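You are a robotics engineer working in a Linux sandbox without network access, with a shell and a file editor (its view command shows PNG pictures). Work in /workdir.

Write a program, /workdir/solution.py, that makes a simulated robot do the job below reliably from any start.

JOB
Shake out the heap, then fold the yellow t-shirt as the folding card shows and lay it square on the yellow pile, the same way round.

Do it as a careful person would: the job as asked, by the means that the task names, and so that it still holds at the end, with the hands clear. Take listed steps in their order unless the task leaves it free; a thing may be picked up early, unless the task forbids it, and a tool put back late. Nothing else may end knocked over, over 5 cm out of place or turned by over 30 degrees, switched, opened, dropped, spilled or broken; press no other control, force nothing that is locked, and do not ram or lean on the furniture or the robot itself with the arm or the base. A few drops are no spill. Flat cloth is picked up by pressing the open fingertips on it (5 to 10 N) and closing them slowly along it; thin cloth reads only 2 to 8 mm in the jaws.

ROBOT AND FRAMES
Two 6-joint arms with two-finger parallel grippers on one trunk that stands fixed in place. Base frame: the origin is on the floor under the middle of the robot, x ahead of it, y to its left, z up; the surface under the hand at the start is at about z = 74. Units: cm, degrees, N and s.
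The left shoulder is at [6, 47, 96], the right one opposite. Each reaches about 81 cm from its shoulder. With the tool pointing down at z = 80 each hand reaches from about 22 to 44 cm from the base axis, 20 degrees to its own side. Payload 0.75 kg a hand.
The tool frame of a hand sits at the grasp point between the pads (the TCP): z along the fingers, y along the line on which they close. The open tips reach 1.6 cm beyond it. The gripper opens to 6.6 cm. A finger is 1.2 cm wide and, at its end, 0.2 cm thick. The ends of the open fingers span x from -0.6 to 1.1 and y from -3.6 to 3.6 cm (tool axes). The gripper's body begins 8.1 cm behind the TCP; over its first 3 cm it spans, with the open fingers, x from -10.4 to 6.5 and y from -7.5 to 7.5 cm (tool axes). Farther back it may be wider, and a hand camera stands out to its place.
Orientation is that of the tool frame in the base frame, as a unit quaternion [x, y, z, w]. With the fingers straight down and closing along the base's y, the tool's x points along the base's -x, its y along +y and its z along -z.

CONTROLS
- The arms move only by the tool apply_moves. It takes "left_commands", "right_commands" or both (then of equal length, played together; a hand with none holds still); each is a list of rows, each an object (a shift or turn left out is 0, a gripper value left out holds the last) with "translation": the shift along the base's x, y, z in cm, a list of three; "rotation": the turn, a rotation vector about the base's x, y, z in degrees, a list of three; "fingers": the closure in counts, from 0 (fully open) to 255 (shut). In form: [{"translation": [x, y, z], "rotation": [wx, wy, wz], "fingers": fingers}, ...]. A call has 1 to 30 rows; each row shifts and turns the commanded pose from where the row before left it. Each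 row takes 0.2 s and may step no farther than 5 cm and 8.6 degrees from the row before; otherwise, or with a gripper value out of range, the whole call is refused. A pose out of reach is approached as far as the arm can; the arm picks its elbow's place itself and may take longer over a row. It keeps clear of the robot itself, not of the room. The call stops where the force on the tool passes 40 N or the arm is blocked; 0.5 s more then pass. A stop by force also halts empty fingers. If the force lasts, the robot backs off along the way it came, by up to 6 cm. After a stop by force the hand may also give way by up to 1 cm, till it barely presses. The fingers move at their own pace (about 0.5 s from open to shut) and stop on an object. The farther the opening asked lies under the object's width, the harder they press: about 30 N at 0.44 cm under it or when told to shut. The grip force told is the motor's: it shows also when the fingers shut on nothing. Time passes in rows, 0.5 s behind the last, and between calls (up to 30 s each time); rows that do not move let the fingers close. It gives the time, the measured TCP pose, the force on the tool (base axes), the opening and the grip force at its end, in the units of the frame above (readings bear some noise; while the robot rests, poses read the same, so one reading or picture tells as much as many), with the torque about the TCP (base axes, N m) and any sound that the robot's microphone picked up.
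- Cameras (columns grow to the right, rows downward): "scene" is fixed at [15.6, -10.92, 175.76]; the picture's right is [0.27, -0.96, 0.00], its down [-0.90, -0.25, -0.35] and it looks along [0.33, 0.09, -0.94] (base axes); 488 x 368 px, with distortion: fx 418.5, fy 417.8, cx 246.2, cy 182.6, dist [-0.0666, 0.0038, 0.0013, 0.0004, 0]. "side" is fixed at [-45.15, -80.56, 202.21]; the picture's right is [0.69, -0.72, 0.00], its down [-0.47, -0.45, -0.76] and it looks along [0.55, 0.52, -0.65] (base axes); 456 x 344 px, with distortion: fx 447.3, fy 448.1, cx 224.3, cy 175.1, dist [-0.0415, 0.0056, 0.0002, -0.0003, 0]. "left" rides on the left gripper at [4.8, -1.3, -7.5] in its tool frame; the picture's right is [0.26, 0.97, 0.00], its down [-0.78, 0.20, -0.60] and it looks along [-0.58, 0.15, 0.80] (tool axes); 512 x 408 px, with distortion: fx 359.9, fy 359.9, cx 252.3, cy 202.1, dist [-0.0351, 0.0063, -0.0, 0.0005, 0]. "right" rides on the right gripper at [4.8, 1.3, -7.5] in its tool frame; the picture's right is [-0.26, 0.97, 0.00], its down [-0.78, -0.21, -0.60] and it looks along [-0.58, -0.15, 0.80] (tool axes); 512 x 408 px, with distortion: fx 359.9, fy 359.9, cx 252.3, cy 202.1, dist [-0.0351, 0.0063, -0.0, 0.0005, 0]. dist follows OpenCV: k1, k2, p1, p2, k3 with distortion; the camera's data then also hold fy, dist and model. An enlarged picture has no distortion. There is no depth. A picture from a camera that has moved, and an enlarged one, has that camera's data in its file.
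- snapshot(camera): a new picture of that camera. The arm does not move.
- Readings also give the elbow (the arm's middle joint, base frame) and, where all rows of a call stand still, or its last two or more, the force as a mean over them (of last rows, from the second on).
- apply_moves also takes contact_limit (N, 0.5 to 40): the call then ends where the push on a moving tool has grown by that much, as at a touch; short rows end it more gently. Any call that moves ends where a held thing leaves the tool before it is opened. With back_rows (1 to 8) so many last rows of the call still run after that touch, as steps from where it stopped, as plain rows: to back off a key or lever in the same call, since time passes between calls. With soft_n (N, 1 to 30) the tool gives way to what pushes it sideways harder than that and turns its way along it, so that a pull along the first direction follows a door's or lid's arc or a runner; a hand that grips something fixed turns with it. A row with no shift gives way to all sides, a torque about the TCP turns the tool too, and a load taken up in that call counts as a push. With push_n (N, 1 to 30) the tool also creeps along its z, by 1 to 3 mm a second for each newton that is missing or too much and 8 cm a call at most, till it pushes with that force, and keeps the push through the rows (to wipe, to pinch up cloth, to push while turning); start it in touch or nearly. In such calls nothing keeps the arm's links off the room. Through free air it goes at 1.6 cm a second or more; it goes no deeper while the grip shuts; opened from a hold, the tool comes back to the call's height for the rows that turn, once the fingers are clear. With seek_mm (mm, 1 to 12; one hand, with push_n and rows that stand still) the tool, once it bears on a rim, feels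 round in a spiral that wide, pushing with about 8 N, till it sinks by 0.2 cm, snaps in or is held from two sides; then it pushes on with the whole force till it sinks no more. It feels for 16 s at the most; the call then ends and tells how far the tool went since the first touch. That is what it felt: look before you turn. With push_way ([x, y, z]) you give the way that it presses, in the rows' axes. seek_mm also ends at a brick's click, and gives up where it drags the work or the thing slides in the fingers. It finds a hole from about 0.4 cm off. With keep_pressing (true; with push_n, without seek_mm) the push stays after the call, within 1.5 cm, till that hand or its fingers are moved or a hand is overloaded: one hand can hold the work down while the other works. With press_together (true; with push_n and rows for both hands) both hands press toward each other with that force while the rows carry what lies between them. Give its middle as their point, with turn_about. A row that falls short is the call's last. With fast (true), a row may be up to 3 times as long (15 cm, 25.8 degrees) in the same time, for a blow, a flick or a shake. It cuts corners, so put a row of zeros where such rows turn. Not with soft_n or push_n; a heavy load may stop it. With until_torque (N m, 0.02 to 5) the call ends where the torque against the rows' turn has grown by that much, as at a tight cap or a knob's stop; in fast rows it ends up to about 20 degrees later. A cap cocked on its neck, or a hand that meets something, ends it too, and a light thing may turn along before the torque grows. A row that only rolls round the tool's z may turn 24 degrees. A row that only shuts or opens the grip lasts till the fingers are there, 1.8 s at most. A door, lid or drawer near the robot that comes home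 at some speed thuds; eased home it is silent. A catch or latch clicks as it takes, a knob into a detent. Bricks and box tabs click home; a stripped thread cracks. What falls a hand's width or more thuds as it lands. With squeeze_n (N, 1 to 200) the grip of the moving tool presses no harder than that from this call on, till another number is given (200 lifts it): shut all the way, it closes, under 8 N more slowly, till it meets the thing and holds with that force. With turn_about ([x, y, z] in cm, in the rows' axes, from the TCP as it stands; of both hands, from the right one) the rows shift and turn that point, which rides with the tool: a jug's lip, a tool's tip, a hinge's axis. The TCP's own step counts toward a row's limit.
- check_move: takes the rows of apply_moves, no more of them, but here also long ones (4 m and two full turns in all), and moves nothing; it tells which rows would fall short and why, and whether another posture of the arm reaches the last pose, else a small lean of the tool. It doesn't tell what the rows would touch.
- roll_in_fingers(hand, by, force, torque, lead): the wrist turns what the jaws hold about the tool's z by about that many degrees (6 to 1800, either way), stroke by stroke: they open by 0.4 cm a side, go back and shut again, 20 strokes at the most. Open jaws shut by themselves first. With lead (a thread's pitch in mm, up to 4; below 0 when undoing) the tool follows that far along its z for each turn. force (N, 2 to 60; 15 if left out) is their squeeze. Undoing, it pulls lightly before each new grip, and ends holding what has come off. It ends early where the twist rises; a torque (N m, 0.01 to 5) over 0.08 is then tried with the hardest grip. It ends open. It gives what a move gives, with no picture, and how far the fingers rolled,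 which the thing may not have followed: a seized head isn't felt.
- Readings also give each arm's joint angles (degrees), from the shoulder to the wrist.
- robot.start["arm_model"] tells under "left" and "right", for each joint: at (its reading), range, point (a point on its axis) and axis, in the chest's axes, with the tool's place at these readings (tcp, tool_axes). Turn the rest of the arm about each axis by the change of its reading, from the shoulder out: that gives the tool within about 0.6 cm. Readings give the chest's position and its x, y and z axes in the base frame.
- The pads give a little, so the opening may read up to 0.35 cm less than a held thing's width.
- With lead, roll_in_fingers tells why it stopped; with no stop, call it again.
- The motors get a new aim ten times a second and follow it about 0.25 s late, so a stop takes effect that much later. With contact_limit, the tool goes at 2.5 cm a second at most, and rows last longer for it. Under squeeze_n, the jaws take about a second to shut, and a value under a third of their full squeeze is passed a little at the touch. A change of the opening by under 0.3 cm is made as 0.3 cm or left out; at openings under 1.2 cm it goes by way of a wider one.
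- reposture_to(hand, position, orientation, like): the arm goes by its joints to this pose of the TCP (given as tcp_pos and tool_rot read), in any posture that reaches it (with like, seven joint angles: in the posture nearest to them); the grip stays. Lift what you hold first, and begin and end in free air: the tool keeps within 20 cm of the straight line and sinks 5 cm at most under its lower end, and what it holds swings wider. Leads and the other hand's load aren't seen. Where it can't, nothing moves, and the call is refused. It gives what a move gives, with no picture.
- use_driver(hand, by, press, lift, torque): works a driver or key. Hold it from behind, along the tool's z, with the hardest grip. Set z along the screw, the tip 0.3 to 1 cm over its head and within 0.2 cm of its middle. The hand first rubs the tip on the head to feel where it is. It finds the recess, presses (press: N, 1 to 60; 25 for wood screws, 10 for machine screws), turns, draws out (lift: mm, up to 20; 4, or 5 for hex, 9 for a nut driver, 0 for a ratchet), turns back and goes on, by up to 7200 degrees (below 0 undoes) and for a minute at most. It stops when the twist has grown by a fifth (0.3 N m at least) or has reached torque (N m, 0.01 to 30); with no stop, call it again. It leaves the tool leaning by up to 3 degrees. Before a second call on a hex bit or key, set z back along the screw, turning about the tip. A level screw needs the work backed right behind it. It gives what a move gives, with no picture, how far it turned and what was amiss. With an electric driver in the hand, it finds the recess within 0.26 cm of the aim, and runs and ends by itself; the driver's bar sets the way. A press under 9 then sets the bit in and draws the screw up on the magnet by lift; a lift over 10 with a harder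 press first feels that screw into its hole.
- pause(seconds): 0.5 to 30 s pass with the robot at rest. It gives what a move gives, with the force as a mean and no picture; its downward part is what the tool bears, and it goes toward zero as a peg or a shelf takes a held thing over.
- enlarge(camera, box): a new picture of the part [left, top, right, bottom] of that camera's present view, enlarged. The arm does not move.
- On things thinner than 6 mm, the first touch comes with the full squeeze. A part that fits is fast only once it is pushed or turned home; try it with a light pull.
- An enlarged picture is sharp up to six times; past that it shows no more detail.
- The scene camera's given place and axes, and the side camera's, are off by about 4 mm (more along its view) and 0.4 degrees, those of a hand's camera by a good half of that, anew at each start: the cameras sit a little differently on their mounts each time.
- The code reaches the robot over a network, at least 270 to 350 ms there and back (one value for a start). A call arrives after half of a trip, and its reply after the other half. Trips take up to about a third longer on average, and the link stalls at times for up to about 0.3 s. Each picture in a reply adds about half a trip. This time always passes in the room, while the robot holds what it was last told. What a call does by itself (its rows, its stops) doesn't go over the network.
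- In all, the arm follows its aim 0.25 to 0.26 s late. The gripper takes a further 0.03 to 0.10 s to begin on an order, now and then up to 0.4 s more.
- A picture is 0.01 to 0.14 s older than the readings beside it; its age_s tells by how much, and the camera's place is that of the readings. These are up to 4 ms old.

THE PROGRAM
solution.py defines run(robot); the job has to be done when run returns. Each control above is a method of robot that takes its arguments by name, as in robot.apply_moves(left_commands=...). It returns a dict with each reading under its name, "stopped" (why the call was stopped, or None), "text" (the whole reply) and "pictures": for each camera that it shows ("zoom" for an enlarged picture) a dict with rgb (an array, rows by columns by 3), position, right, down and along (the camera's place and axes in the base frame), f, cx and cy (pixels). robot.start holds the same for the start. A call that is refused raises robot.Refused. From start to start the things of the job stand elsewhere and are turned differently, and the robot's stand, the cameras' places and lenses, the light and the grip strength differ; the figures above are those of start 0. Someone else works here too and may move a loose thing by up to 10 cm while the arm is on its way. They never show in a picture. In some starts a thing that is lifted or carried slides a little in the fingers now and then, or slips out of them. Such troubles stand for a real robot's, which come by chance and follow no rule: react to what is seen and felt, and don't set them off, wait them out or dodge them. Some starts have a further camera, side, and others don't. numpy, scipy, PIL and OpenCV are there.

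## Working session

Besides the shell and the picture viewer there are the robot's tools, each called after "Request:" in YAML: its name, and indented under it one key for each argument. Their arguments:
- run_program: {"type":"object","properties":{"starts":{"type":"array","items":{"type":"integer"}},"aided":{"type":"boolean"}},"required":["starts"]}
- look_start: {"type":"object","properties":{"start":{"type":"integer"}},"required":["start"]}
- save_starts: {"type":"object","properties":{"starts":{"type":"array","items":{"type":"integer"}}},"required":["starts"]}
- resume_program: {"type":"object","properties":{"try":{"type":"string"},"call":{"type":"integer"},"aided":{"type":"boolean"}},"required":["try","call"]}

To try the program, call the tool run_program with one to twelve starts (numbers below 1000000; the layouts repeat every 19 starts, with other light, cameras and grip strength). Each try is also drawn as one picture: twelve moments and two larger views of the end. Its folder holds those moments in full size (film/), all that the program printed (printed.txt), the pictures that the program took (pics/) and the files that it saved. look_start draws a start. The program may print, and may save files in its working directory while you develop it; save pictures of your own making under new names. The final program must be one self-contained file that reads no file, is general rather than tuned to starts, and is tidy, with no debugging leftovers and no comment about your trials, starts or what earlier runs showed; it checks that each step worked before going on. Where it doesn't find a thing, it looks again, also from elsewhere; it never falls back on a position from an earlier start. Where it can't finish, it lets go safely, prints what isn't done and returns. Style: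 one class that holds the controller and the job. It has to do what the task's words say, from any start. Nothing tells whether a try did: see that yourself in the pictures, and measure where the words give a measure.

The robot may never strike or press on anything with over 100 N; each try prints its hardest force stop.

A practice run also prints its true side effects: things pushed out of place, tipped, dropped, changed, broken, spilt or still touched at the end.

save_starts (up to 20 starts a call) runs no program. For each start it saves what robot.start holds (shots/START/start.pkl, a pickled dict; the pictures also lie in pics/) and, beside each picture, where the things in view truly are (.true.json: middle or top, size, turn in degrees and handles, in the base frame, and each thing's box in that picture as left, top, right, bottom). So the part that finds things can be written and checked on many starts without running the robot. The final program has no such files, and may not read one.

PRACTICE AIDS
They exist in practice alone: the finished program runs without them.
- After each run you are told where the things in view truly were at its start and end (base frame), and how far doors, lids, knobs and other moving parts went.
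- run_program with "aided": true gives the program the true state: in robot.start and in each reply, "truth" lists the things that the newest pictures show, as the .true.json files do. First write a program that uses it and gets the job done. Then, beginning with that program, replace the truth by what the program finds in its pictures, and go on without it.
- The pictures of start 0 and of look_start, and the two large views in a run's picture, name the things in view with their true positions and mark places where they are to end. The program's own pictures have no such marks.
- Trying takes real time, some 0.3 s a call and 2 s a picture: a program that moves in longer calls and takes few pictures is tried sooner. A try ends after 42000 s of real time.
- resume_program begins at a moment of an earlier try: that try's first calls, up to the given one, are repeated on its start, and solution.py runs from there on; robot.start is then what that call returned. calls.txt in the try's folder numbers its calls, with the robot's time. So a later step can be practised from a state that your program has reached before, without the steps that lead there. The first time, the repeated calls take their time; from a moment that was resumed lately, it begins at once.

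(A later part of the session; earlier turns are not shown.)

```bash
cd /workdir && sed -n 1,520p src/b_job.py
```

```text
class ShirtFolder:
    """The controller and the job."""

    def __init__(self, robot):
        self.robot, self.state = robot, robot.start
        self.scene = robot.start['pictures']['scene']
        self.errors = np.zeros(len(ERROR_SIZES))
        self.aim, self.sent, self.held = {}, {}, set()
        self.view = self.shirt = self.rim = None
        self.free = self.obstacles = self.edge = self.right_limit = None
        self.frame = self.pile = None
        self.pictures, self.side_shift = [], np.zeros(3)
        self.pile_top, self.print_spot, self.pile_was = PILE_TOP, PRINT_SPOT, []
        for hand in HANDS:
            self.resync(hand)

    # ------------------------------------------------------------ moving

    def call(self, control, **arguments):
        reply = getattr(self.robot, control)(**arguments)
        if 'left_tcp_pos' in reply:
            self.state = reply
        return reply

    def reading(self, hand):
        rotation = Rotation.from_quat(self.state[hand + '_tool_rot'])
        direction = rotation.apply(UP)
        tip, lean = self.state[hand + '_tcp_pos'] + FINGERTIP * direction, lean_of(direction)
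        twist = bearing((swing(lean).inv() * rotation).apply([-1, 0, 0]))
        return np.r_[tip, lean, outward(hand, tip) + wrap(twist - outward(hand, tip))]

    def width(self, hand):
        return self.state[hand + '_gripper_width']

    def error(self, hand, pose):
        """What a pose that the motors read lacks, to be the pose that the scene camera sees."""
        direction = swing(pose[3:5]).apply(-UP)
        shift, turn = error_terms(hand, pose[:3], direction, self.scene['position'])
        turned = Rotation.from_rotvec(turn @ self.errors).apply(direction)
        return np.r_[shift @ self.errors, 0, lean_of(turned) - pose[3:5], 0]

    def where(self, hand):
        return self.reading(hand) + self.error(hand, self.reading(hand))

    def for_motors(self, hand, pose):
        return within_reach(hand, pose - self.error(hand, within_reach(hand, pose)))

    def resync(self, hand):
        self.sent[hand], self.aim[hand] = self.reading(hand), self.where(hand)

    def lag(self, hand):
        """How far the soft arm trails its command."""
        return np.r_[np.clip(self.sent[hand] - self.reading(hand), -2.2, 2.2)[:3], 0, 0, 0]

    def gap(self):
        return norm((self.where('left') - self.where('right'))[:3])

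    def raised(self, hands, height):
        return {hand: self.aim[hand] + height * RISE for hand in hands}

    def carrying(self, hand, point, lean=(0, 0), twist=None):
        """A pose at point, twisted as asked or as now, as far as that is easy on the wrist."""
        twist = self.aim[hand][5] if twist is None else twist
        return np.r_[point, lean, np.clip(twist, outward(hand, point) - 150, outward(hand, point) + 150)]

    def rows(self, leg, hands, speed):
        """Rows for one leg: it may name poses for hands, an opening and a least number of rows."""
        routes = {hand: np.vstack([self.aim[hand], leg.get(hand, self.aim[hand])]) for hand in hands}
        count = max(len(route) + int(norm(np.diff(route * (3, 3, 3, 1, 1, 1), axis=0)).sum() / 6)
                    for route in routes.values())
        paths = {hand: np.array([self.sent[hand]] + [self.for_motors(hand, pose) if hand in leg else self.sent[hand]
                                                     for pose in resampled(route, np.linspace(0, 1, count)[1:])])
                 for hand, route in routes.items()}
        steps = np.diff(list(paths.values()), axis=1)
        turns = (norm(steps[..., 3:5]) + abs(steps[..., 5])) / (21 if speed > PLAIN_SPEED else 7.5)
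        effort = np.r_[0, np.cumsum(np.maximum(norm(steps[..., :3]) / speed, turns).max(0) + 1e-6)]
        marks = np.linspace(0, effort[-1], 1 + max(int(np.ceil(effort[-1])), leg.get('rows', 1)))
        rows = {}
        for hand in hands:
            poses = resampled(paths[hand], marks, effort)
            turned = Rotation.concatenate([orientation(pose) for pose in poses])
            shifts = np.diff(poses[:, :3] - FINGERTIP * turned.apply(UP), axis=0)
            rotations = (turned[1:] * turned[:-1].inv()).as_rotvec(degrees=True)
            rows[hand] = [{'translation': shift.tolist(), 'rotation': rotation.tolist()}
                          for shift, rotation in zip(shifts, rotations)]
            if 'opening' in leg:
                opening = leg['opening'][hand] if isinstance(leg['opening'], dict) else leg['opening']
                rows[hand][0]['fingers'] = round(255 * (1 - opening / FULL_OPENING))
            self.aim[hand], self.sent[hand] = routes[hand][-1], poses[-1]
        return rows

    def move(self, *legs, speed=PLAIN_SPEED, leeway=4.5, **options):
        """Play legs one after another; speed is in cm a row. Raises if stopped or if a grip is lost."""
        hands = [hand for hand in HANDS if any(hand in leg for leg in legs)]
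        parts = [self.rows(leg, hands, leg.get('speed', speed)) for leg in legs]
        rows = {hand + '_commands': [row for part in parts for row in part[hand]] for hand in hands}
        if max(leg.get('speed', speed) for leg in legs) > PLAIN_SPEED:
            options['fast'] = True
        for first in range(0, len(rows[hands[0] + '_commands']), 30):
            self.call('apply_moves', **{name: some[first:first + 30] for name, some in rows.items()}, **options)
            if self.state['stopped']:
                break
        astray = [hand for hand in hands if norm((self.sent[hand] - self.reading(hand))[:3]) > leeway]
        for hand in hands if self.state['stopped'] else astray:
            self.resync(hand)
        emptied = {hand for hand in self.held if self.width(hand) < 0.02}
        self.held -= emptied
        expect(not emptied, 'the shirt slipped from the fingers')
        expect(not self.state['stopped'], f"a move was stopped ({self.state['stopped']})")
        expect(not astray, 'a hand did not get where it was sent')

    def reaches(self, hand, *poses):
        """Whether the robot would take a hand through these poses."""
        before = self.aim[hand], self.sent[hand]
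        rows = [row for pose in poses for row in self.rows({hand: pose}, [hand], 14)[hand]]
        self.aim[hand], self.sent[hand] = before
        return 'fall short' not in self.robot.check_move(**{hand + '_commands': rows[:30]})['text']

    def follow(self, stages, **options):
        """Take both hands through a list of poses for the two."""
        self.move({hand: [poses[hand] for poses in stages] for hand in HANDS}, **options)

    def park(self, *hands):
        hands = hands or HANDS
        self.move({hand: self.aim[hand] + max(88 - self.aim[hand][2], 0) * RISE for hand in hands},
                  {hand: np.r_[PARKED[hand], 0, 0, outward(hand, PARKED[hand])] for hand in hands}, speed=12, leeway=15)
        for hand in hands:
            if norm(self.lag(hand)) > 1.3:
                self.resync(hand)

    def press(self, force, down, *legs):
        """Press the fingertips down from the given poses, and keep them pressed through the legs."""
        self.move(down, {'rows': 4}, *legs, push_n=force, push_way=[0, 0, -1], squeeze_n=60)
        for hand in down:
            self.sent[hand][2] = self.aim[hand][2] = self.reading(hand)[2] - 0.6

    def let_go(self, *hands):
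        """Open the hands, draw them back along their fingers and take them out of the view."""
        self.held -= set(hands)
        back = {hand: self.aim[hand] + np.r_[swing(self.aim[hand][3:5]).apply(5.5 * UP), 0, 0, 0] for hand in hands}
        for _ in range(2):
            with suppress(RuntimeError):
                self.move({'opening': 3.2, 'rows': 2}, back, {hand: pose + 4 * RISE for hand, pose in back.items()}, speed=3)
                break
        self.park(*hands)

    def smooth_and_let_go(self, *hands):
        """Open the fingers along the table, which undoes their pinch, and take the hands away."""
        self.held -= set(hands)
        self.press(3, {hand: self.aim[hand] + self.lag(hand) - 0.5 * RISE for hand in hands}, {'opening': 4.5})
        self.let_go(*hands)

    def shake(self, *hands):
        down, up = self.raised(hands, -12), self.raised(hands, 0)
        self.move(down, {}, up, {}, down, {}, up, {}, speed=14)

    # ------------------------------------------------------------ looking

    def snapshot(self, camera):
        return self.call('snapshot', camera=camera)['pictures'][camera]

    def look(self, *others):
        """Find the pile, the shirt, and the part of the shirt's rim that shows against the table.

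        Other pictures fill in what the scene camera does not show.
        """
        self.scene = self.snapshot('scene')
        self.pictures = [self.scene, *others]
        if 'side' in self.robot.start['pictures']:
            side = self.snapshot('side')
            self.pictures.insert(1, {**side, 'position': side['position'] + self.side_shift})
        if 'left' not in self.held and self.print_spot is not None:
            piles = (self.pile_in(pictures) for pictures in [self.pictures, *([other] for other in others)])
            self.pile = next((pile for pile in piles if pile is not None), self.pile)
        views = [top_view(picture) for picture in self.pictures]
        for picture, view in zip(self.pictures[1:], views[1:]):
            view.seen &= ~self.pile_cover(3, picture)
        self.view = view = merged(*views)
        cloth, cover = cloth_in(view), self.pile_cover(0.8)
        fingers = bool(self.held) & (view.green < 0.6 * ndimage.maximum_filter(view.green, 5 * PIXELS))
        hidden = grow(shrink(~cloth & (fingers | ~view.wood), 0.4), 1.2) | grow(cover, 0.6)
        self.shirt = grow(largest(shrink(cloth & ~cover, 0.6)), 1.0) & cloth & ~cover
        self.rim = GRID[border(self.shirt) & ~hidden]

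    def pile_view(self, pictures):
        return merged(*(top_view(picture, self.pile_top) for picture in pictures))

    def pile_in(self, pictures):
        return find_folded(self.pile_view(pictures), self.print_spot, self.pile)

    def pile_cover(self, margin, picture=None):
        """What the pile, with a margin round it, hides of the table."""
        camera, cover = np.array((picture or self.scene)['position']), np.zeros(GRID_SHAPE, bool)
        for z in (TABLE, self.pile_top) if self.pile is not None else ():
            spots = camera[:2] + (GRID - camera[:2]) * (camera[2] - z) / (camera[2] - TABLE)
            cover |= (abs(local(spots, self.pile)) < FOLDED_HALF + margin).all(-1)
        return cover

    def shirt_shows(self):
        return self.shirt.sum() > 100 * PIXELS ** 2

    def find_shirt(self):
        """Look until the shirt and the pile show; the last time also with the cameras of the free hands."""
        for hands in ((), (), sorted(set(HANDS) - self.held)):
            self.look(*(picture for hand in hands for picture in self.pictures_from(hand)))
            if self.pile is not None and self.shirt_shows():
                return
        raise RuntimeError(f"the {'yellow pile' if self.pile is None else 'shirt'} is not to be seen")

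    def pictures_from(self, hand):
        """Pictures of the table on a hand's own side, taken with its camera."""
        pictures = []
        for y in np.sign(SHOULDER[hand][1]) * np.array([12, 26, 40]):
            self.move({hand: np.r_[26, y, 104, 0, 0, 0], 'opening': FULL_OPENING}, {}, speed=10)
            picture, pose = dict(self.snapshot(hand)), self.reading(hand)
            error = self.error(hand, pose)
            turn = orientation(pose + error) * orientation(pose).inv()
            picture['position'] = pose[:3] + error[:3] + turn.apply(picture['position'] - pose[:3])
            pictures.append({**picture, **{axis: turn.apply(picture[axis]) for axis in ('right', 'down', 'along')}})
        self.park(hand)
        return pictures

    def survey(self):
        """Find the pile and the free part of the table, and learn where the hands truly are."""
        self.park()
        self.find_shirt()
        self.edge, turn = find_front_edge(top_view(self.scene))
        expect(abs(turn) < 28, 'the table does not lie in reach of both hands')
        self.line_up_side_camera()
        self.find_shirt()
        self.find_free_table()
        self.calibrate()

    def line_up_side_camera(self):
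        """Line the side camera, if there is one, up with the scene camera by the print on the pile."""
        piles = [self.pile_in([picture]) for picture in self.pictures[:2]]
        if 'side' in self.robot.start['pictures'] and all(pile is not None for pile in piles):
            self.side_shift = self.side_shift + at(place(PRINT_SPOT, piles[0]) - place(PRINT_SPOT, piles[1]), 0)

    def find_free_table(self):
        """Note what part of the table is free, and where that ends on the right."""
        self.free = self.view.wood | self.view.yellow | self.view.purple
        self.obstacles = GRID[grow(shrink(~self.free, 1.0), 1.0) & (GRID[..., 0] > self.edge + 4)]
        x, y = self.obstacles.T
        self.right_limit = y[(x < 54) & (y < min(-10, GRID[self.shirt][:, 1].min() - 2))].max(initial=-65)

    def far_limit(self, right, left):
        """Where the free table ends, ahead of the robot, between two values of y."""
        x, y = self.obstacles.T
        return x[(x > 52) & (y > right) & (y < left)].min(initial=90)

    def off_card(self, pose):
        """Whether a gripper stays clear of the card, which leans back from where the free table ends."""
        parts = pose[:3] + orientation(pose).apply([(0, 0, 0), (-11, 0, -11.5)])
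        return all(x + 1.5 - 0.25 * (z - TABLE) < self.far_limit(y - 4, y + 4) for x, y, z in parts)

    def pile_side(self):
        return self.pile[1] - half_spans(self.pile)[1] - 0.7

    def showing_poses(self, hand):
        """Varied poses in which the scene camera sees the fingertips from the side, over the table."""
        random, camera = np.random.default_rng(0), np.array(self.scene['position'])
        side = 1 if hand == 'left' else -1
        low, high = np.array([33, -15, 88]), np.array([min(52, self.far_limit(-20, 30) - 12), 32, 92])
        backdrop = shrink(ndimage.binary_fill_holes(self.free) & top_view(self.scene).seen & (GRID[..., 0] > self.edge), 3)
        for _ in range(6000):
            tip = random.uniform(low, high) * (1, side, 1)
            lean = random.uniform(15, 55) * heading(random.uniform(0, 360))
            pose = np.r_[tip, lean, outward(hand, tip) + random.uniform(-50, 50)]
            sight = orientation(pose).inv().apply(unit(camera - tip))
            if (abs(sight[1]) > 0.7 and -0.6 < sight[0] < 0.2 and arm_can(hand, tip, lean[None])[0]
                    and sample(backdrop, camera + (tip - camera) * (camera[2] - TABLE) / (camera[2] - tip[2])) > 0.5):
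                yield pose

    def calibrate(self):
        """Fit the arms' errors to where the scene camera sees the fingertips."""
        terms, measured = [], []
        for hand in HANDS:
            wanted = len(measured) + 2 * 11
            for pose in islice(self.showing_poses(hand), 25):
                self.move({hand: pose, 'opening': 0}, {}, speed=10)
                tip, rotation = self.reading(hand)[:3], orientation(self.reading(hand))
                pixels = project(self.scene, tip + 6 * np.array([(1, 0, 0), (-1, 0, 0), (0, 1, 0), (0, -1, 0)]))
                box = np.clip([pixels.min(0), pixels.max(0)], 0, self.scene['rgb'].shape[1::-1]).astype(int)
                picture = self.call('enlarge', camera='scene', box=box.ravel().tolist())['pictures']['zoom']
                seen = find_fingertips(picture, tip, rotation)
                if seen is not None:
                    terms.extend(error_terms(hand, tip, rotation.apply(UP), self.scene['position'])[0])
                    measured.extend(seen - tip[:2])
                if len(measured) == wanted:
                    break
            self.park(hand)
        if measured:
            self.errors = fit_errors(terms, measured)
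        for hand in HANDS:
            self.aim[hand] = self.sent[hand] + self.error(hand, self.sent[hand])

    # ------------------------------------------------------------ gripping cloth

    def grip(self, hand, cost, pose, opening, sweep=(0, 0)):
        return SimpleNamespace(cost=cost, pose=pose, bulk=bulk(hand, pose), opening=opening, sweep=np.r_[sweep, 0, 0, 0, 0])

    def corner_grips(self, hand, corner, deeper=0.0, opening=3.5):
        """Pinches near a corner, with both fingertips level on the cloth."""
        depth, leans = depth_in(self.shirt) - deeper, np.arange(-10, 47, 2.0)
        spots = GRID[(norm(GRID - corner) < 5.5 + 2 * deeper) & (depth >= 1.2) & (GRID[..., 0] > self.edge + 1.2)][::2]
        error = self.error(hand, within_reach(hand, np.r_[corner, TABLE, 0, 0, 0]))[:3]
        for turn in np.arange(-96, 101, 8.0):
            twist = outward(hand, corner) + turn
            jaw = heading(twist + 90) * opening / 2
            fit = spots[np.minimum(sample(depth, spots + jaw), sample(depth, spots - jaw)) >= 0.6]
            tips = np.column_stack([fit, np.full(len(fit), TABLE)])
            cost = norm(fit - corner)[:, None] + 0.02 * abs(leans) + 0.003 * abs(turn)
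            cost[~arm_can(hand, tips[:, None] - error, leans[:, None] * heading(twist), 58.2)] = np.inf
            if np.isfinite(cost).any():
                spot, lean = np.unravel_index(cost.argmin(), cost.shape)
                pose = np.r_[tips[spot], leans[lean] * heading(twist), twist]
                if off_deck(pose) > 1:
                    yield self.grip(hand, cost.min(), pose, opening)

    def edge_grips(self, hand, spot, outer, opening, tilt, leeway=(-30, 30), most_turn=115, sweeps=True):
        """Pinches in which one finger stays on a spot, while the other comes from the bearing outer.

        That one is lower by tilt, runs along the table and sweeps the cloth's edge up against the first.
        """
        tip, leans = at(spot, TABLE), np.arange(-26, 47, 2.0)
        true_tip = tip - self.error(hand, within_reach(hand, np.r_[tip, 0, 0, 0]))[:3]
        for turn in np.arange(-most_turn, most_turn + 1, 3.0):
            twist = outward(hand, spot) + turn
            askew = wrap(twist + 90 - outer, 180)
            way = heading(outer + askew)
            vectors = leans[:, None] * heading(twist) - tilt * way
            cost = (leans / 30) ** 2 + 0.001 * abs(turn) + (askew / 25) ** 2
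            possible = np.flatnonzero(arm_can(hand, true_tip, vectors, 58.2) & (leeway[0] <= askew <= leeway[1])
                                      & arm_can(hand, true_tip + at(way * opening / 2, 0), vectors, 58.4))
            for index in possible[cost[possible].argsort()][::3]:
                pose = np.r_[tip, vectors[index], twist]
                if min(off_deck(pose), off_deck(pose + np.r_[way * opening / 2, 0, 0, 0, 0])) > 1:
                    yield self.grip(hand, cost[index], pose, opening, way * sweeps)

    def nearest_grips(self, hand, corner, deeper=0.0):
        """Pinches at a corner, or else as near to it as the hand can get."""
        rim = GRID[border(self.shirt)][::15]
        for point in [corner, *rim[norm(rim - corner).argsort()]]:
            grips = list(self.corner_grips(hand, point, deeper))
            if self.choose({hand: grips}):
                return grips
        return []

    def choose(self, options):
        """The best of the hands' grips that keep the arms apart, or None."""
        holding = [bulk(hand, self.aim[hand]) for hand in self.held]
        for some in sorted(product(*options.values()), key=lambda some: sum(grip.cost for grip in some)):
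            grips = dict(zip(options, some))
            landing = (bulk(hand, grip.pose + z * RISE) for hand, grip in grips.items() for z in (0, 4, 8))
            if ((len(some) < 2 or clearance(some[0].bulk, some[1].bulk) > 0.5)
                    and all(clearance(arm, other) > 2.4 for other in holding for arm in landing)):
                return grips
        return None

    def pinch(self, grips, force, thickness):
        """Press the open fingertips on the cloth and close them along it."""
        def above(height):
            return {hand: grip.pose + grip.opening / 2 * grip.sweep + height * RISE for hand, grip in grips.items()}

        def stroke(share):
            return {'opening': {hand: max(grip.opening * (1 - share), 1.3) * (share < 1) for hand, grip in grips.items()},
                    **{hand: down[hand] - (min(share + 0.2, 1) * grip.opening / 2 + 0.08 * force) * grip.sweep
                       - 0.11 * share * grip.opening * RISE for hand, grip in grips.items()}}

        self.move({**above(12), 'opening': {hand: grip.opening for hand, grip in grips.items()}, 'speed': 12}, {},
                  {**above(1.8 + thickness), 'speed': 3.5})
        down = {hand: self.aim[hand] + self.lag(hand) - (1.2 + 0.7 * thickness) * RISE for hand in grips}
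        sweeping = any(grip.sweep.any() for grip in grips.values())
        strokes = [{'rows': 3}, *map(stroke, (0.2, 0.45, 0.7, 1))] if sweeping else []
        held = set(self.held)
        try:
            self.press(force, down, *strokes, {'opening': 0})
        except RuntimeError as trouble:
            expect(self.held == held, trouble)
            self.press(force / 2, self.raised(grips, 0), {'opening': 0})

    def take(self, options, force=7, thickness=0.3, least=(0.1, 0.1, 0.1)):
        """Pinch the cloth; a hand that catches too little smooths it and reaches further in.

        least gives, for each try, the width that the fingers have to read.
        """
        held_before = set(self.held)
        for deeper, width in zip((0, 0.4, 0.8), least):
            grips = self.choose({hand: some for hand, some in options(deeper).items() if hand not in self.held})
            expect(grips, 'a part of the shirt is out of reach')
            self.pinch(grips, force, thickness)
            self.held |= {hand for hand in grips if width < self.width(hand) < 2.2}
            missed = [hand for hand in grips if hand not in self.held]
            if not missed:
                return
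            self.move({hand: self.aim[hand] + grips[hand].opening / 2 * grips[hand].sweep + 0.6 * RISE for hand in missed}, speed=1.5)
            self.smooth_and_let_go(*missed)
            if self.held == held_before:
                self.find_shirt()
        raise RuntimeError('the fingers did not catch the cloth')

    def take_corner(self, hand, find):
        """Take the corner that a function finds in the shirt's outline."""
        self.take(lambda deeper: {hand: self.nearest_grips(hand, find(self.shirt), deeper)}, force=6)

    # ------------------------------------------------------------ shaking out

    def shake_out(self):
        """Spread the shirt out by one of its sides; if it was held by other corners, begin again at a sleeve."""
        first_corner = loose_corner
        for _ in range(3):
            self.take_first_corner(first_corner)
            self.take_side()
            self.spread_out()
            if not self.far_side() and far_part(self.shirt) == 'collar':
                self.take_corner('right', draped_sleeve)
                self.spread_out()
            if self.far_side():
                self.let_go('left')
                self.find_shirt()
                return
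            self.put_down('left')
            first_corner = draped_sleeve if self.shirt.sum() > OPEN_AREA else loose_corner
        raise RuntimeError('the shirt did not come to lie open')

    def take_side(self):
        """Go from corner to corner until the left hand holds a corner of the hem, and the right one the sleeve above it."""
        for _ in range(3):
            self.hang_and_trail(65)
            self.make_room(self.hem_line() + 3)
            self.take_corner('left', trailing_corner)
            self.hang_and_drape()
            if hem_lies_free(self.edge + 27, self.shirt):
                self.put_down('left')
                self.take_corner('left', far_left_corner)
                self.hang_and_drape()
            elsewhere = norm(GRID - self.aim['right'][:2] - (3, 0)) > 13
            self.put_down('right')
            sleeve = find_sleeve(self.shirt, elsewhere)
            self.take_corner('right', partial(free_corner, elsewhere, self.edge + 15.5))
            if not sleeve or sleeve.side > 0:
                return
            self.put_down('left')
        raise RuntimeError('the hands did not get hold of a side of the shirt')

    def put_down(self, hand):
        """Let go of a corner, clear of the table's edge."""
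        self.move({hand: self.carrying(hand, at(self.aim[hand][:2] + (2 if hand == 'right' else 5, 0), TABLE + 2))})
        self.let_go(hand)
        self.find_shirt()

    def take_first_corner(self, find):
        """Take a corner with the right hand; the left one fetches it if it is too far for that."""
        self.find_shirt()
        corner = find(self.shirt)
        left, right = (min((norm(grip.pose[:2] - corner) for grip in self.nearest_grips(hand, corner)), default=99)
                       for hand in HANDS)
        if right <= max(left, 3.3):
            self.take_corner('right', find)
            return
        self.take_corner('left', find)
        self.lay_aside()
        self.find_shirt()
        self.take_corner('right', lambda shirt: furthest(GRID[shirt], (0, 1)))

    def lay_aside(self):
        """Lay what is held on the free part of the table, with the held part to the left, and let go."""
        hands, x = sorted(self.held), max(38, self.edge + 12)
        places = {'left': -6, 'right': -24} if len(hands) == 2 else {hands[0]: -14}

        def over(z, onward=0):
            return {hand: self.carrying(hand, (x, places[hand] + onward, z)) for hand in hands}

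        self.move({**self.raised(hands, 8), 'speed': 4}, over(115, 19), over(115), over(94),
                  {**over(TABLE + 2, min(self.pile_side() - 5, 3) - max(places.values())), 'speed': 4}, speed=7)
        self.let_go(*hands)

    def hang_and_trail(self, length):
        """Shake the shirt by one corner, then trail it over the table so that its lowest corner lies free.

        length is how far it hangs down at most; if it turns out to be much shorter, it is trailed once more.
        """
        x, first = max(40, self.edge + 14), min(self.pile_side() - 4, 10)
        last = max(first - length + 15, self.right_limit + 3)
        self.move({**self.raised(['right'], 8), 'speed': 4}, {'right': self.carrying('right', (41, -15, TABLE + length + 3))},
                  speed=10)
        self.shake('right')
        self.move({'right': self.carrying('right', (x, first, TABLE + length - 7)), 'speed': 7}, {},
                  {'right': self.carrying('right', (x, first, TABLE + length - 14))},
                  {'right': self.carrying('right', (x, last, TABLE + length - first + last))})
        self.find_shirt()
        corner = trailing_corner(self.shirt)
        if norm(corner - SHOULDER['left'][:2]) > 68 and length > 45:
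            self.hang_and_trail(max(length - max(first - 6 - corner[1], 8), 38))

    def hang_and_drape(self):
        """Shake the shirt by two opposite corners and drape it so that a third lies free."""
        gap = np.clip(self.gap() + 6, 30, 49.5)
        y = min(self.pile_side() - 3, max(8, self.right_limit + 55))

        def both(x, z, slack=0):
            return {'left': self.carrying('left', (x, y, z)), 'right': self.carrying('right', (x, y - gap + slack, z))}

        start = min(max(62, self.edge + 36), self.far_limit(y - gap + 10, y + 5) - 4)
        self.move({**self.raised(['left'], 6), 'speed': 3}, both(44, 100), both(46, 124), speed=8)
        self.shake(*HANDS)
        last = both(self.edge + 5.5, TABLE + 3, 2)
        last['left'] = self.carrying('left', last['left'][:3], twist=last['left'][5] - 110)
        self.move(both(start, 109), both(self.edge + 6, 90), {**last, 'speed': 5})
        self.find_shirt()

    def stretched(self, left, right, gap):
        """Poses at two points, with the right one shifted along y so that they are gap apart."""
        left, right = within_reach('left', np.r_[left, 0, 0, 0])[:3], np.array(right, float)
        right[1] = left[1] - np.sqrt(max(gap ** 2 - (right - left)[0] ** 2 - (right - left)[2] ** 2, 400))
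        return {'left': self.carrying('left', left), 'right': self.carrying('right', right)}
```

```bash
cd /workdir && sed -n 520,800p src/b_job.py
```

```text
    def hem_line(self):
        """The y at which the flat shirt's hem is to lie, so that there is room for its collar on the right."""
        return max(min(self.right_limit + 53, self.pile_side() - 4, 12), min(self.right_limit + 49.5, 20),
                   min(self.pile_side() - 6, 6))

    def choose_frame(self):
        """Decide where the flat shirt is to lie: between the things on the table, with its collar to the right.

        Returns the y along which the left hand carries the hem, and the x up to which the table is free there.
        """
        hem = self.hem_line()
        far = self.far_limit(hem - 16, hem + 2)
        middle = np.clip(far - 22, max(35.5, min(31 + 0.5 * hem, far - 20)), max(38.5, 32 + 0.6 * hem))
        self.frame = np.array([max(self.edge + 12.3, middle), hem + HEM_CORNER[1], -90.0])
        return hem - 2, far

    def spread_out(self):
        """Shake the shirt by two corners and unroll it on the table toward the robot. The left hand keeps its hold."""
        (y, far), way = self.choose_frame(), heading(175)
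        ends = place([(-14, -33), (-22, 0)], self.frame)

        def stage(rest, lift=0, back=0):
            hanging = np.maximum(rest + (ends - ends[1]) @ way, 0)[:, None]
            left, right = np.hstack([ends - way * (hanging + 6 * min(rest / 22, 1) - back), TABLE + 1.7 + hanging + lift])
            left[0] = min(left[0], self.frame[0] + 26, far)
            return self.stretched(left, right + max(ROBOT_FRONT + 1.5 - right[0], 0) * np.array([1, 0, 1.5]), 32)

        self.move({**self.raised(HANDS, 5), 'speed': 3}, stage(49, 13, 24), speed=7)
        self.shake(*HANDS)
        self.move(stage(49, 5), {'rows': 2}, speed=4)
        self.follow([stage(rest) for rest in np.linspace(49, 0, 25)], speed=4)
        self.let_go('right')
        self.find_shirt()

    # ------------------------------------------------------------ measuring the shirt in its frame

    def own_cloth(self):
        return local(GRID[self.shirt], self.frame)

    def far_corners(self):
        """The far corner of the hem and the tip of the far sleeve."""
        own = self.own_cloth()
        return furthest(own[own[:, 1] < max(-15, own[:, 1].min() + 1)], (1, -1)), furthest(own, (1, 0.1))

    def side_at(self, side, low, high):
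        """Where the cloth ends on one side of the middle line, between two places along it."""
        own = self.own_cloth()
        return side * np.median([(side * own[abs(own[:, 1] - v) < 0.3, 0]).max(initial=0)
                                 for v in np.linspace(low, high, 9)])

    def middle_at(self, low, high):
        return (self.side_at(1, low, high) + self.side_at(-1, low, high)) / 2

    def end_at(self, end, u):
        """Where the cloth ends toward its collar (1) or its hem (-1), so far beside the middle line."""
        own = self.own_cloth()
        return end * (end * own[abs(own[:, 0] - u) < 0.5, 1]).max(initial=0)

    def ends(self):
        places = np.linspace(-7, 7, 15)
        return np.median([self.end_at(-1, u) for u in places]), np.percentile([self.end_at(1, u) for u in places], 85)

    def side_line(self, side):
        """How far from the middle line a folded side runs at the hem and at the sleeve, and how ragged it is."""
        u, v = local(self.rim, self.frame).T
        beside = (side * u > 6) & (v > -31) & (v < 6)
        expect(np.ptp(np.r_[v[beside], -12]) > 10, 'a side of the shirt is not to be seen')
        slope, at_sleeve = theilslopes(side * u[beside], v[beside], method='joint')[:2]
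        ragged = np.percentile(abs(side * u[beside] - at_sleeve - slope * v[beside]), 95)
        return np.array([at_sleeve - 33 * slope, at_sleeve]), ragged

    # ------------------------------------------------------------ folding

    def print_shows(self):
        return (self.view.purple & shrink(self.shirt, 2)).sum() > 0.6 * PIXELS ** 2

    def lay_face_down(self):
        """Turn the shirt over until it lies flat and face down. Its near side folds in as it comes down."""
        face_up, was_flat = self.print_shows(), True
        for _ in range(4 + face_up):
            self.turn_over(spread=not face_up)
            face_up, flat = not face_up or self.print_shows(), self.fit_frame(-6)
            if flat and not face_up and self.near_side_is_in():
                return
            expect(flat or was_flat, 'the shirt stays rumpled')
            was_flat = flat
        raise RuntimeError('the shirt did not come to lie flat')

    def far_side(self, beyond=0):
        """Points of the rim beside the far corner of the hem and on the far shoulder; None if the shirt does not lie open.

        The second point is the first one, beyond some distance from the middle line, where the shoulder lies flat.
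        """
        (corner, tip), own = self.far_corners(), local(GRID[border(self.shirt)], self.frame)
        ring = own[abs(norm(own - corner) - 1.6) < 0.2]
        sleeve = self.rim[norm(local(self.rim, self.frame) - tip + (0, 2)) < 15]
        if not len(ring) or len(sleeve) < 50 or self.shirt.sum() < OPEN_AREA:
            return None
        frame, misfit = register(sleeve, traced(OUTLINE), np.r_[place(tip - SLEEVE_TIP, self.frame), self.frame[2]])
        seam = traced([MID_SHOULDER, *HALF_OUTLINE[2:4]])
        distance, nearest = cKDTree(own).query(local(place(seam, frame), self.frame))
        flat = ((distance < 1.6) * (1 + (seam[:, 0] > beyond))).argmax()
        spots = place([furthest(ring, (-1, -1)), own[nearest[flat]]], self.frame)
        fits = norm(tip - SLEEVE_TIP) < 14 and abs(frame[2] - self.frame[2]) < 24 and np.median(misfit) < 0.6
        return SimpleNamespace(spots=spots, shoulder=seam[flat]) if fits and 33 < norm(spots[0] - spots[1]) < 50 else None

    def far_side_grips(self, beyond, deeper):
        side = self.far_side(beyond)
        expect(side, 'the shirt does not lie open')
        along = unit(side.spots[0] - side.spots[1])
        ways = unit(normals(self.shirt, side.spots) + (along, -along))
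        return {hand: self.edge_grips(hand, spot - (inside + deeper) * way, bearing(way), inside + 1.55 + deeper, 5)
                for hand, spot, way, inside in zip(HANDS, side.spots, ways, (2.4, 2.0))}

    def turn_over(self, spread):
        """Lift the far side by its hem and its shoulder, shake the shirt and trail it, taut, toward the robot.

        With spread, all of its width is drawn out. The side by which it is held is folded in at the end.
        """
        beyond, last_height = (16.8, 0.5) if spread else (0, 3.5)
        self.take(partial(self.far_side_grips, beyond))
        held = np.array([HEM_CORNER + (-1.8, 1.8), self.far_side(beyond).shoulder - (0.3, 1.5)])
        (y, far), taut = self.choose_frame(), np.ptp(held[:, 1])
        gap = np.clip(taut, self.gap() - 0.3, self.gap() + (4 if self.gap() > 34 else 2))
        y -= max(taut - gap, 0)
        side, lengths = self.frame[0] + HEM_CORNER[0] + 2.3, HEM_CORNER[0] + held[:, 0]
        spare = np.clip(min(67, far - 0.5) - side, 0, 7)

        def stage(share, over=0):
            heights = lengths + share * (last_height - lengths)
            x = side + spare * (1 - share) - trailing(lengths, heights) + (0, 1.2 * min(over, 9))
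            return self.stretched(*np.column_stack([np.maximum(x, ROBOT_FRONT + 4), (y, y), TABLE + 1.7 + heights + over]), gap)

        self.move({**self.raised(HANDS, 5), 'speed': 3}, self.stretched((50, y, 129), (50, 0, 125.5), gap), speed=7)
        self.shake(*HANDS)
        self.move(stage(0, 13), {'rows': 2}, speed=6)
        self.follow([stage(0, 9)] + [stage(share) for share in np.linspace(0, 1, 16) ** 1.6], speed=4)
        self.find_shirt()
        self.fit_frame(2)
        inward = np.clip(held[:, 0] - (18.4, 19.2) - local([self.aim[hand] for hand in HANDS], self.frame)[:, 0], -2.5, 14)
        ends = self.stretched(*(at(self.aim[hand][:2] + (x, 0), TABLE + 1.7) for hand, x in zip(HANDS, inward)), gap)
        self.move({hand: arc(self.aim[hand], ends[hand], 1.8) for hand in HANDS}, speed=3)
        self.note('down')
        self.smooth_and_let_go(*HANDS)
        self.find_shirt()

    def fit_frame(self, beyond):
        """Fit the frame to the outline beyond a line along the shirt. Returns whether that is a flat shirt's."""
        frame = self.frame
        for _ in range(2):
            u, v = local(self.rim, frame).T
            expect((u > beyond).sum() > 100, 'the shirt does not lie open')
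            frame, _ = register(self.rim[(u > beyond) & ((u < 15) | (v < -10))], traced(OUTLINE), frame)
        own = local(self.rim, frame)
        misfit = cKDTree(traced(OUTLINE)).query(own[own[:, 0] > beyond])[0]
        corners = sample(depth_in(self.shirt), place([HEM_CORNER, SLEEVE_TIP], frame))
        self.misfit = np.r_[np.percentile(misfit, [50, 80, 92, 100]), corners], frame
        if np.median(misfit) > 0.8 or abs(frame[2] - self.frame[2]) > 10:
            return False
        self.frame = frame
        return np.percentile(misfit, 92) < 1.45 and corners.min() > -2.2

    def near_side_is_in(self):
        line, ragged = self.side_line(-1)
        return (abs(line - FOLDED_HALF[0]) < (2.3, 1.7)).all() and ragged < 1.5

    def far_corner_grips(self, deeper):
        """Pinches that close across the shirt, at the far corner of the hem and at the tip of the far sleeve."""
        corner, tip = self.far_corners()
        side = self.side_at(1, corner[1] + 1, corner[1] + 2)
        spot = side - 2.4 - deeper, self.end_at(-1, side - 1.5) + 1.8 + deeper / 2
        grips = {hand: [grip for grip in self.corner_grips(hand, place(point, self.frame), deeper / 2)
                        if abs(wrap(grip.pose[5] - self.frame[2], 180)) < 36] for hand, point in zip(HANDS, (corner, tip))}
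        if not deeper:
            grips['left'] = list(self.edge_grips('left', place(spot, self.frame), self.frame[2] + 90, 3.9, 4)) or grips['left']
        return grips

    def folded_over(self, hand, line, slack, z, lean):
        """A hand's pose mirrored in a line along the shirt, and leaning further as the cloth turns over."""
        pose, across = self.aim[hand], axes(self.frame[2])[0]
        u, v = local(self.where(hand), self.frame)
        return self.carrying(hand, at(place((2 * line - u + slack, v), self.frame), TABLE + z),
                             pose[3:5] + (lean - 2 * pose[3:5] @ across) * across,
                             pose[5] - 2 * wrap(pose[5] - self.frame[2], 180))

    def fold_far_side(self):
        """Fold the far side and its sleeve in; the hands stop short and go the rest by what the camera sees."""
        lines = np.clip(2 * FOLDED_HALF[0] - self.side_line(-1)[0], 8.5, 12)
        self.take(self.far_corner_grips)
        self.move({'left': arc(self.aim['left'], self.folded_over('left', lines[0], 1.8, 2.5, 25), 4),
                   'right': arc(self.aim['right'], self.folded_over('right', lines[1], 3.5, 4.5, 41), 7)}, speed=3)
        self.find_shirt()
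        further = np.clip((2.2, 2.7) * (self.side_line(1)[0] - lines), -1, (4.5, 7))[:, None] * axes(self.frame[2])[0]
        self.move({hand: self.aim[hand] - np.r_[shift, 0, 0, 0, 0] for hand, shift in zip(HANDS, further)}, speed=2)
        self.let_go(*HANDS)
        self.find_shirt()
        line, ragged = self.side_line(1)
        expect(abs(line - lines).max() < 2 and ragged < 1.5, 'the far side did not fold along its line')

    def hem_grips(self, deeper):
        """Pinches that sweep up all layers of the hem, as near to the strip's two sides as the hands can get."""
        grips = dict.fromkeys(HANDS, [])
        for (hand, side), inset in product(zip(HANDS, (1, -1)), (2.1, 3.2, 4.3, 5.4)):
            u = self.side_at(side, -33, -28) - inset * side
            spot = place((u, self.end_at(-1, u) + 3.1 + deeper), self.frame)
            grips[hand] = grips[hand] or list(self.edge_grips(hand, spot, self.frame[2] + 180, 5 + deeper, 7, (-20, 60)))
        return grips

    def fold_hem(self):
        """Draw the strip to where both hands reach its collar, and fold the hem up to that. Returns the packet's length."""
        self.take(self.hem_grips, force=8, thickness=0.8, least=(0.265, 0.2, 0.14))
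        middle, hem_middle = self.middle_at(-2, 7), self.middle_at(-33, -28)
        shoulders = (self.end_at(1, middle - 8.6) + self.end_at(1, middle + 8.6)) / 2
        places = {hand: local(self.aim[hand], self.frame)[0] - hem_middle + middle for hand in HANDS}
        height = self.draw_strip(*place([(hem_middle, -33), (middle, shoulders)], self.frame))

        def carried(hand, short, z, turned):
            point, twist = place((places[hand], shoulders - 5 - short), self.frame), self.aim[hand][5]
            return self.carrying(hand, at(point, TABLE + z), (0, -10) if hand == 'left' else (5, 30),
                                 twist - 2 * turned * wrap(twist + 90 - self.frame[2], 180))

        path = resampled([(20, min(height, 19), 0.4), (14, 17, 0.5), (8, 13, 0.7), (3, 8, 0.9), (0, 4, 1)], np.linspace(0, 1, 9))
        self.follow([kept_apart({hand: carried(hand, *stage) for hand in HANDS}) for stage in path], speed=3)
        self.move({hand: self.aim[hand] + self.lag(hand) * (1, 1, 0, 0, 0, 0) for hand in HANDS})
        self.let_go(*HANDS)
        self.find_shirt()
        fold, collar = self.ends()
        width = self.side_at(1, fold + 3, collar - 4) - self.side_at(-1, fold + 3, collar - 4)
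        expect(abs(width - 20.6) < 1.9 and abs(collar - fold - 24.9) < 1.7, 'the hem did not fold to the right size')
        return collar - fold

    def draw_strip(self, hem, collar):
        """Raise the hem and carry it along until the collar end has slid into reach. Returns the hem's height."""
        goal, own = np.array([max(39.3, self.edge + 11.6), -11.5]), local(self.rim, self.frame)
        out = goal[0] - hem[0] + 0.7 * (goal - (hem + collar) / 2)[0]
        x, y = self.aim['right'][:2] + (out, 0) - SHOULDER['right'][:2]
        along = min(np.sqrt(74.5 ** 2 - x ** 2) - y, goal[1] - collar[1] - 3)
        height = np.clip(14 + (goal[1] - collar[1] - along - 3) / 0.85, 14, 23)
        self.follow([{hand: self.aim[hand] + np.r_[share * np.array([out, along, height]), 0, 0, 0] for hand in HANDS}
                     for share in ((0.5, 0.2, 0.4), (1, 1, 1))], speed=3)
        self.find_shirt()
        self.frame = self.frame + np.r_[goal - collar, 0]
        for _ in range(2):
            u, v = local(self.rim, self.frame).T
            self.frame, misfit = register(self.rim[(v > -2) & (abs(u) < 17)], own[own[:, 1] > -6], self.frame, 20)
        expect(np.median(misfit) < 0.8, 'the shirt did not slide along as a whole')
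        return height

    # ------------------------------------------------------------ stacking

    def pusher(self, way, length, turn, overhang):
        """The hand and the poses that push the pile by a side, or None.

        overhang is how far the fingers' face may lean over the pile.
        """
        side = round(wrap(way - self.pile[2]) / 90) % 2
        lever = -130 * np.radians(turn) / length
        if abs(lever) > FOLDED_HALF[side] - 4.5:
            return None

        def spot(share, gap):
            middle, now = after_push(self.pile, way, share * length, share * turn)[:2], way + share * turn
            return np.r_[middle - (FOLDED_HALF[1 - side] + gap) * heading(now) + lever * heading(now + 90), now]

        touch, hands = 0.6 - 1.1 * heading(way - self.pile[2])[0], [hand for hand in HANDS if hand not in self.held]
        for gap, tilt, hand in product((3.6, touch + 2.2, 2.6), range(-12, overhang + 1, 4), hands):
            spots = [spot(0, gap), *(spot(share, touch) for share in (0, 0.33, 0.67, 1)), spot(1, 3)]
            for facing, lean in ((180, tilt), (0, 12 - tilt)):
                turns = [wrap(now + facing - outward(hand, (x, y))) for x, y, now in spots]
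                poses = [np.r_[x, y, TABLE + 1.1, lean * heading(now + facing), outward(hand, (x, y)) + turned]
                         for (x, y, now), turned in zip(spots, turns)]
                if (max(np.abs(turns)) < 160 and poses[0][0] > ROBOT_FRONT + 0.9
                        and all(arm_can(hand, pose[:3], pose[None, 3:5], 58.0)[0] and off_deck(pose) > 0.3 for pose in poses)
                        and (heading(way)[0] > -0.7 or self.off_card(poses[0]))
                        and off_body(self.for_motors(hand, poses[0]))
                        and self.reaches(hand, poses[0] + 14 * RISE, poses[0], poses[-2])):
                    return hand, poses
        return None

    def slide_pile(self, shortfall, enough, overhang=24, nearest=39, keep_left_of=-np.inf):
```

```bash
cd /workdir && sed -n 800,1060p src/b_job.py
```

```text
    def slide_pile(self, shortfall, enough, overhang=24, nearest=39, keep_left_of=-np.inf):
        """Push the pile until the shortfall of its frame is small enough, or no push lessens it."""
        def room(pile):
            return pile[:2] - (max(self.edge + 9, nearest), keep_left_of + half_spans(pile)[1])

        for _ in range(6):
            if shortfall(self.pile) <= enough:
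                return
            options, least_room = [], np.minimum(room(self.pile) - 0.6, 0)
            ways = [way for way in self.pile[2] + np.arange(0, 360, 90) if self.pile[1] - 16 * heading(way)[1] > keep_left_of]
            for push in product(ways, np.arange(2, 19, 1.5), np.arange(-36, 37, 4)):
                end = after_push(self.pile, *push)
                if (room(end) > least_room).all() and shortfall(end) < shortfall(self.pile) - 0.5:
                    options.append((shortfall(end) + 0.04 * push[1] + 0.045 * abs(push[2]), push))
            plans = ((push, self.pusher(*push, overhang)) for _, push in sorted(options))
            push, plan = next((item for item in plans if item[1]), (None, None))
            if plan is None:
                return
            hand, poses = plan
            self.pile_was.append(self.pile)
            self.move({hand: poses[0] + 14 * RISE, 'opening': FULL_OPENING, 'speed': 10}, {}, {hand: poses[0] + RISE})
            sag = self.lag(hand) * RISE
            self.move({hand: poses[0] + sag}, {hand: [pose + sag for pose in poses[1:-1]], 'speed': 1.3},
                      {hand: poses[-1] + sag})
            self.park(hand)
            self.pile = after_push(self.pile, *push)
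            self.look()

    def make_room(self, y):
        """Push the pile aside until all of it lies to the left of y."""
        self.slide_pile(lambda pile: max(y + 1.5 - pile[1] + half_spans(pile)[1], 0), 1.5)

    def fetch_pile(self):
        """Push the pile to where the right hand, too, can lay its corner of the shirt on it."""
        home, packet_end = (self.pile_was or [self.pile])[0], GRID[self.shirt][:, 1].max() + 0.7

        def beyond(pile):
            return max(norm(place((-9.2, 6.7), pile) - SHOULDER['right'][:2]) - 72.5, 0)

        def shortfall(pile):
            beside_packet = np.r_[pile[0], min(pile[1], packet_end + half_spans(pile)[1]), pile[2]]
            askew = max(abs(wrap(pile[2] - 8)) - 11, 0) + 3 * max(abs(wrap(pile[2] - home[2])) - 15, 0)
            return beyond(pile) + 1.5 * beyond(beside_packet) + 0.1 * askew

        self.slide_pile(shortfall, 1.4, keep_left_of=packet_end)
        self.slide_pile(beyond, 2.5, nearest=36.5, keep_left_of=packet_end)
        expect(beyond(self.pile) < 3.5, 'the pile is out of reach of the right hand')

    def side_at_collar(self, side):
        """Where the packet ends on one side, near its collar; there its lower half may be the narrower one."""
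        collar = self.ends()[1]
        body, shoulder = (side * self.side_at(side, collar - far, collar - near) for far, near in ((9, 3), (3.3, 2.5)))
        return side * np.clip(shoulder + 0.35, body - 1.1, body)

    def collar_grips(self, deeper):
        """Pinches that sweep up all layers of the packet at the two corners beside the collar."""
        collar, tilt, grips = self.ends()[1], 9 - 5 * deeper, {}
        for hand, side, outer in zip(HANDS, (-1, 1), (-38, 45)):
            spot = self.side_at_collar(side) - (3.25 + 1.2 * deeper) * side, collar - 7
            sweep = partial(self.edge_grips, hand, place(spot, self.frame), self.frame[2] + outer, 6.4)
            grips[hand] = list(sweep(tilt, (-12, 12), 66)) or sweep(tilt / 2, (-24, 24), 80)
        return grips

    def take_collar_end(self, length):
        """Take the packet by its collar end. Returns what it is like."""
        self.take(self.collar_grips, force=10, thickness=2, least=(0.47, 0.44, 0.4))
        collar = self.ends()[1]
        fold = collar - length
        near, far = map(self.side_at_collar, (-1, 1))
        frame = np.r_[place((self.middle_at(fold + 3, collar - 6), fold), self.frame), self.frame[2]]
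        held = {hand: np.r_[self.where(hand)[:3], self.aim[hand][3:]] for hand in HANDS}
        return SimpleNamespace(frame=frame, grips=held, length=length, half_width=(far - near) / 2,
                               hang=np.mean([local(grip, frame)[1] for grip in held.values()]))

    def holding(self, packet, frame, v, z, hung, pitch=0.0):
        """The hands' poses over a frame that lies on the packet's fold and faces as its collar first did.

        As the packet comes to hang, they draw its top edge straight; with pitch they tip that edge over.
        """
        poses, across, turned = {}, axes(frame[2])[0], frame[2] - packet.frame[2]
        for (hand, grip), inward in zip(packet.grips.items(), (1, -1)):
            lean = grip[3:5] @ axes(packet.frame[2]).T @ axes(frame[2])
            ridge = heading(grip[5] + turned) * np.sign(inward * heading(grip[5] + turned) @ across)
            slant = abs(wrap(grip[5] + 90 - packet.frame[2], 180)) + lean @ ridge
            lying = np.r_[place((local(grip, packet.frame)[0], v), frame), z, lean, grip[5] + turned]
            tip = place((-inward * (packet.half_width - 1.4), v), frame)
            twist = max(frame[2] + 90 + inward * pitch, outward(hand, tip) - 165)
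            poses[hand] = lying + hung * (np.r_[tip, z, inward * slant * across, twist] - lying)
        return kept_apart(poses)

    def levelled(self, poses):
        """Poses that make up for the arms' sag, but not for the pull of the cloth between the hands."""
        return {hand: pose + self.lag(hand) * (1, 0, 1, 0, 0, 0) for hand, pose in poses.items()}

    def laying_frame(self, packet, v=0.0, miss=(0, 0)):
        """The frame under the hands, when they have gone v from over the pile's fold toward its collar.

        It makes up for a packet that hangs crooked, so that its print would miss its place by that much.
        """
        (aside, too_far), share = miss, v / packet.hang
        u = 1.6 * share - 1.2 - aside * (1.73 - 1.33 * share)
        facing = packet.frame[2] + wrap(self.pile[2] + 270 - packet.frame[2]) - 90
        return np.r_[place((u, v + 0.1 - too_far - packet.length / 2), self.pile), facing - 2.5 + 2.2 * aside]

    def swing_round(self, packet):
        """Lift the packet until it hangs, and turn it round on the way to the pile."""
        hang, first, last = packet.hang, packet.frame, self.laying_frame(packet)
        high, lifted = PILE_TOP + hang + 4, np.r_[place((0, hang / 2), first), first[2]]
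        rising = [(hang - 1, TABLE + 6, 0), (0.7 * hang, TABLE + 0.75 * hang, 0.15), (hang / 2, TABLE + hang + 2, 0.3),
                  (hang / 2, high, 0.3)]
        self.follow([self.holding(packet, first, *stage) for stage in rising]
                    + [self.holding(packet, lifted + share * (last - lifted), 0, high, 0.3 + 0.7 * share)
                       for share in np.linspace(0.1, 1, 10)], speed=3.5)
        self.note('hang')
        expect(min(map(self.width, HANDS)) > 0.32, 'some layers slipped from the fingers')

    def lay_on_pile(self, packet):
        """Set the fold on the pile's and lay the packet down backward; if it lands amiss, raise it and aim anew."""
        hang, miss = packet.hang, np.zeros(2)
        path = resampled([(0, hang + 1.5, 0), (0.5, hang - 0.5, 12), (0.5 * hang, 0.75 * hang, 25),
                          (0.8 * hang, 0.45 * hang, 38), (hang, 4, 50)], np.linspace(0, 1, 9))

        def over(v, z, pitch=0.0):
            return self.holding(packet, self.laying_frame(packet, v, miss), 0, PILE_TOP + z, 1, pitch)

        for tries_left in (2, 1, 0):
            self.follow([self.levelled(over(0, hang + 5)), over(0, hang + 2.5)], speed=2)
            for stages in (path[:1], path[1:5], path[5:]):
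                self.follow([self.levelled(over(*stage)) for stage in stages], speed=3)
            self.note('laid')
            spot = self.print_on_pile()
            if spot is None or (abs(spot - PRINT_AIM) < (0.55, 0.9)).all() or not tries_left:
                return
            self.follow([self.levelled(over(*stage)) for stage in [*path[::-1], (0, hang + 4)]], speed=3)
            miss = np.clip(miss + spot - PRINT_AIM, -2.5, 2.5)

    def stack(self, length):
        """Turn the packet over onto the pile, and smooth the corners by which it was held."""
        packet = self.take_collar_end(length)
        self.print_spot, self.pile_top = None, PILE_TOP + 2.5
        self.swing_round(packet)
        self.lay_on_pile(packet)
        self.let_go(*HANDS)
        self.note('stack')
        for start, end in (((0, -1), (0, 13.5)), ((2, -1), (9.5, 12.5)), ((-2, -1), (-9.5, 12.5))):
            self.stroke(start, end)
        self.park('left')
        self.check_stack()

    def stroke(self, start, end):
        """Brush the shirt on the pile with the spread fingers of the left hand."""
        first, last = (np.r_[point, PILE_TOP + 3.1, 0, 0, self.pile[2] - 180] for point in place([start, end], self.pile))
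        self.move({'left': first + 12 * RISE, 'opening': 4, 'speed': 10}, {}, {'left': first + 3 * RISE})
        sag = self.lag('left') * RISE
        self.move({'left': [first + sag, last + sag]}, {'left': last + 8 * RISE}, speed=2.5)

    def print_on_pile(self):
        """Where on the pile the print of the topmost shirt lies; None if it is hidden."""
        self.look()
        view, distance = self.pile_view(self.pictures), norm(GRID - place(PRINT_SPOT, self.pile))
        purple = largest(view.purple & (distance < 13))
        expect(purple.sum() > 7 * PIXELS ** 2 or view.yellow[distance < 4].mean() < 0.7, 'the folded shirt has come open')
        return local(GRID[purple].mean(0), self.pile) if purple.sum() > (14 if self.held else 19) * PIXELS ** 2 else None

    def check_stack(self):
        """The shirt's print has to show where the pile's did, and no cloth beside the pile."""
        spot = self.print_on_pile()
        beside = cloth_in(self.view) & (norm(GRID - self.pile[:2]) < 24) & ~self.pile_cover(2.2)
        expect(not shrink(beside, 0.4).any() and not self.shirt_shows(), 'the shirt does not lie square on the pile')
        expect(spot is not None and (abs(spot - PRINT_AIM) < (1.6, 1.8)).all(),
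               'the shirt does not lie smooth and face up on the pile')
        self.print_spot = spot

    def clear_pile(self):
        """Take the shirt off the pile, by its middle or by a part that hangs over."""
        def on_top(deeper):
            spot = at(place((0, 10 * deeper - 2), self.pile), PILE_TOP)
            return {'left': [self.grip('left', 0, within_reach('left', np.r_[spot, 0, 0, outward('left', spot)]), 4.5)]}

        self.look()
        if not self.shirt_shows():
            self.take(on_top, thickness=2.5)
        elif (self.shirt & self.pile_cover(2)).any():
            self.take_corner('left', lambda shirt: GRID.reshape(-1, 2)[depth_in(shirt).argmax()])
        if self.held:
            self.move(self.raised(['left'], 22), speed=4)
            self.lay_aside()
        self.print_spot, self.pile_top = PRINT_SPOT, PILE_TOP
        self.look()

    def note(self, tag):
        pass

    def return_pile(self):
        """Push the pile back the way it came."""
        places = self.pile_was[::-1]
        for goal in places:
            if pile_distance(places[-1], self.pile) > 3.2:
                self.slide_pile(partial(pile_distance, goal), 2.2 if goal is places[-1] else 2.8, 0, min(goal[0], 39))
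        for goal in places[-1:]:
            self.slide_pile(partial(pile_distance, goal), 4.0, 12, min(goal[0], 39))
        self.pile_was = places[-1:]

    # ------------------------------------------------------------ the job

    def attempt(self):
        if self.print_spot is None:
            self.clear_pile()
        if self.pile_was and self.pile[1] < self.pile_was[0][1]:
            self.return_pile()
        self.shake_out()
        self.make_room(12)
        self.lay_face_down()
        self.fold_far_side()
        length = self.fold_hem()
        self.fetch_pile()
        self.stack(length)

    def succeeds(self, step):
        """Run a step. If it goes wrong, say why, take the free hands away and lay down whatever is held."""
        troubles = RuntimeError, ValueError, IndexError, self.robot.Refused
        try:
            step()
            return True
        except troubles as trouble:
            print(f'A step went wrong: {trouble}.')
        remedies = [partial(self.let_go, hand) for hand in HANDS[::-1] if hand not in self.held]
        if any(self.aim[hand][2] > TABLE + 7 for hand in self.held):
            remedies.append(self.lay_aside)
        for remedy in remedies + [partial(self.let_go, hand) for hand in HANDS]:
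            with suppress(*troubles):
                remedy()
        return False

    def run(self):
        """Do the job. Where a step goes wrong, the shirt is shaken out and folded anew."""
        ready = any(self.succeeds(self.survey) for _ in range(2))
        stacked = ready and any(self.succeeds(self.attempt) for _ in range(MOST_ATTEMPTS) if self.state['time_s'] < PATIENCE)
        any(self.succeeds(self.return_pile) for _ in range(2))
        if not stacked:
            print('Not done: the shirt does not lie neatly folded on its pile.')
        if self.pile_was and pile_distance(self.pile_was[0], self.pile) > 5:
            print('Not done: the pile is not back in its place.')


def run(robot):
    ShirtFolder(robot).run()
```

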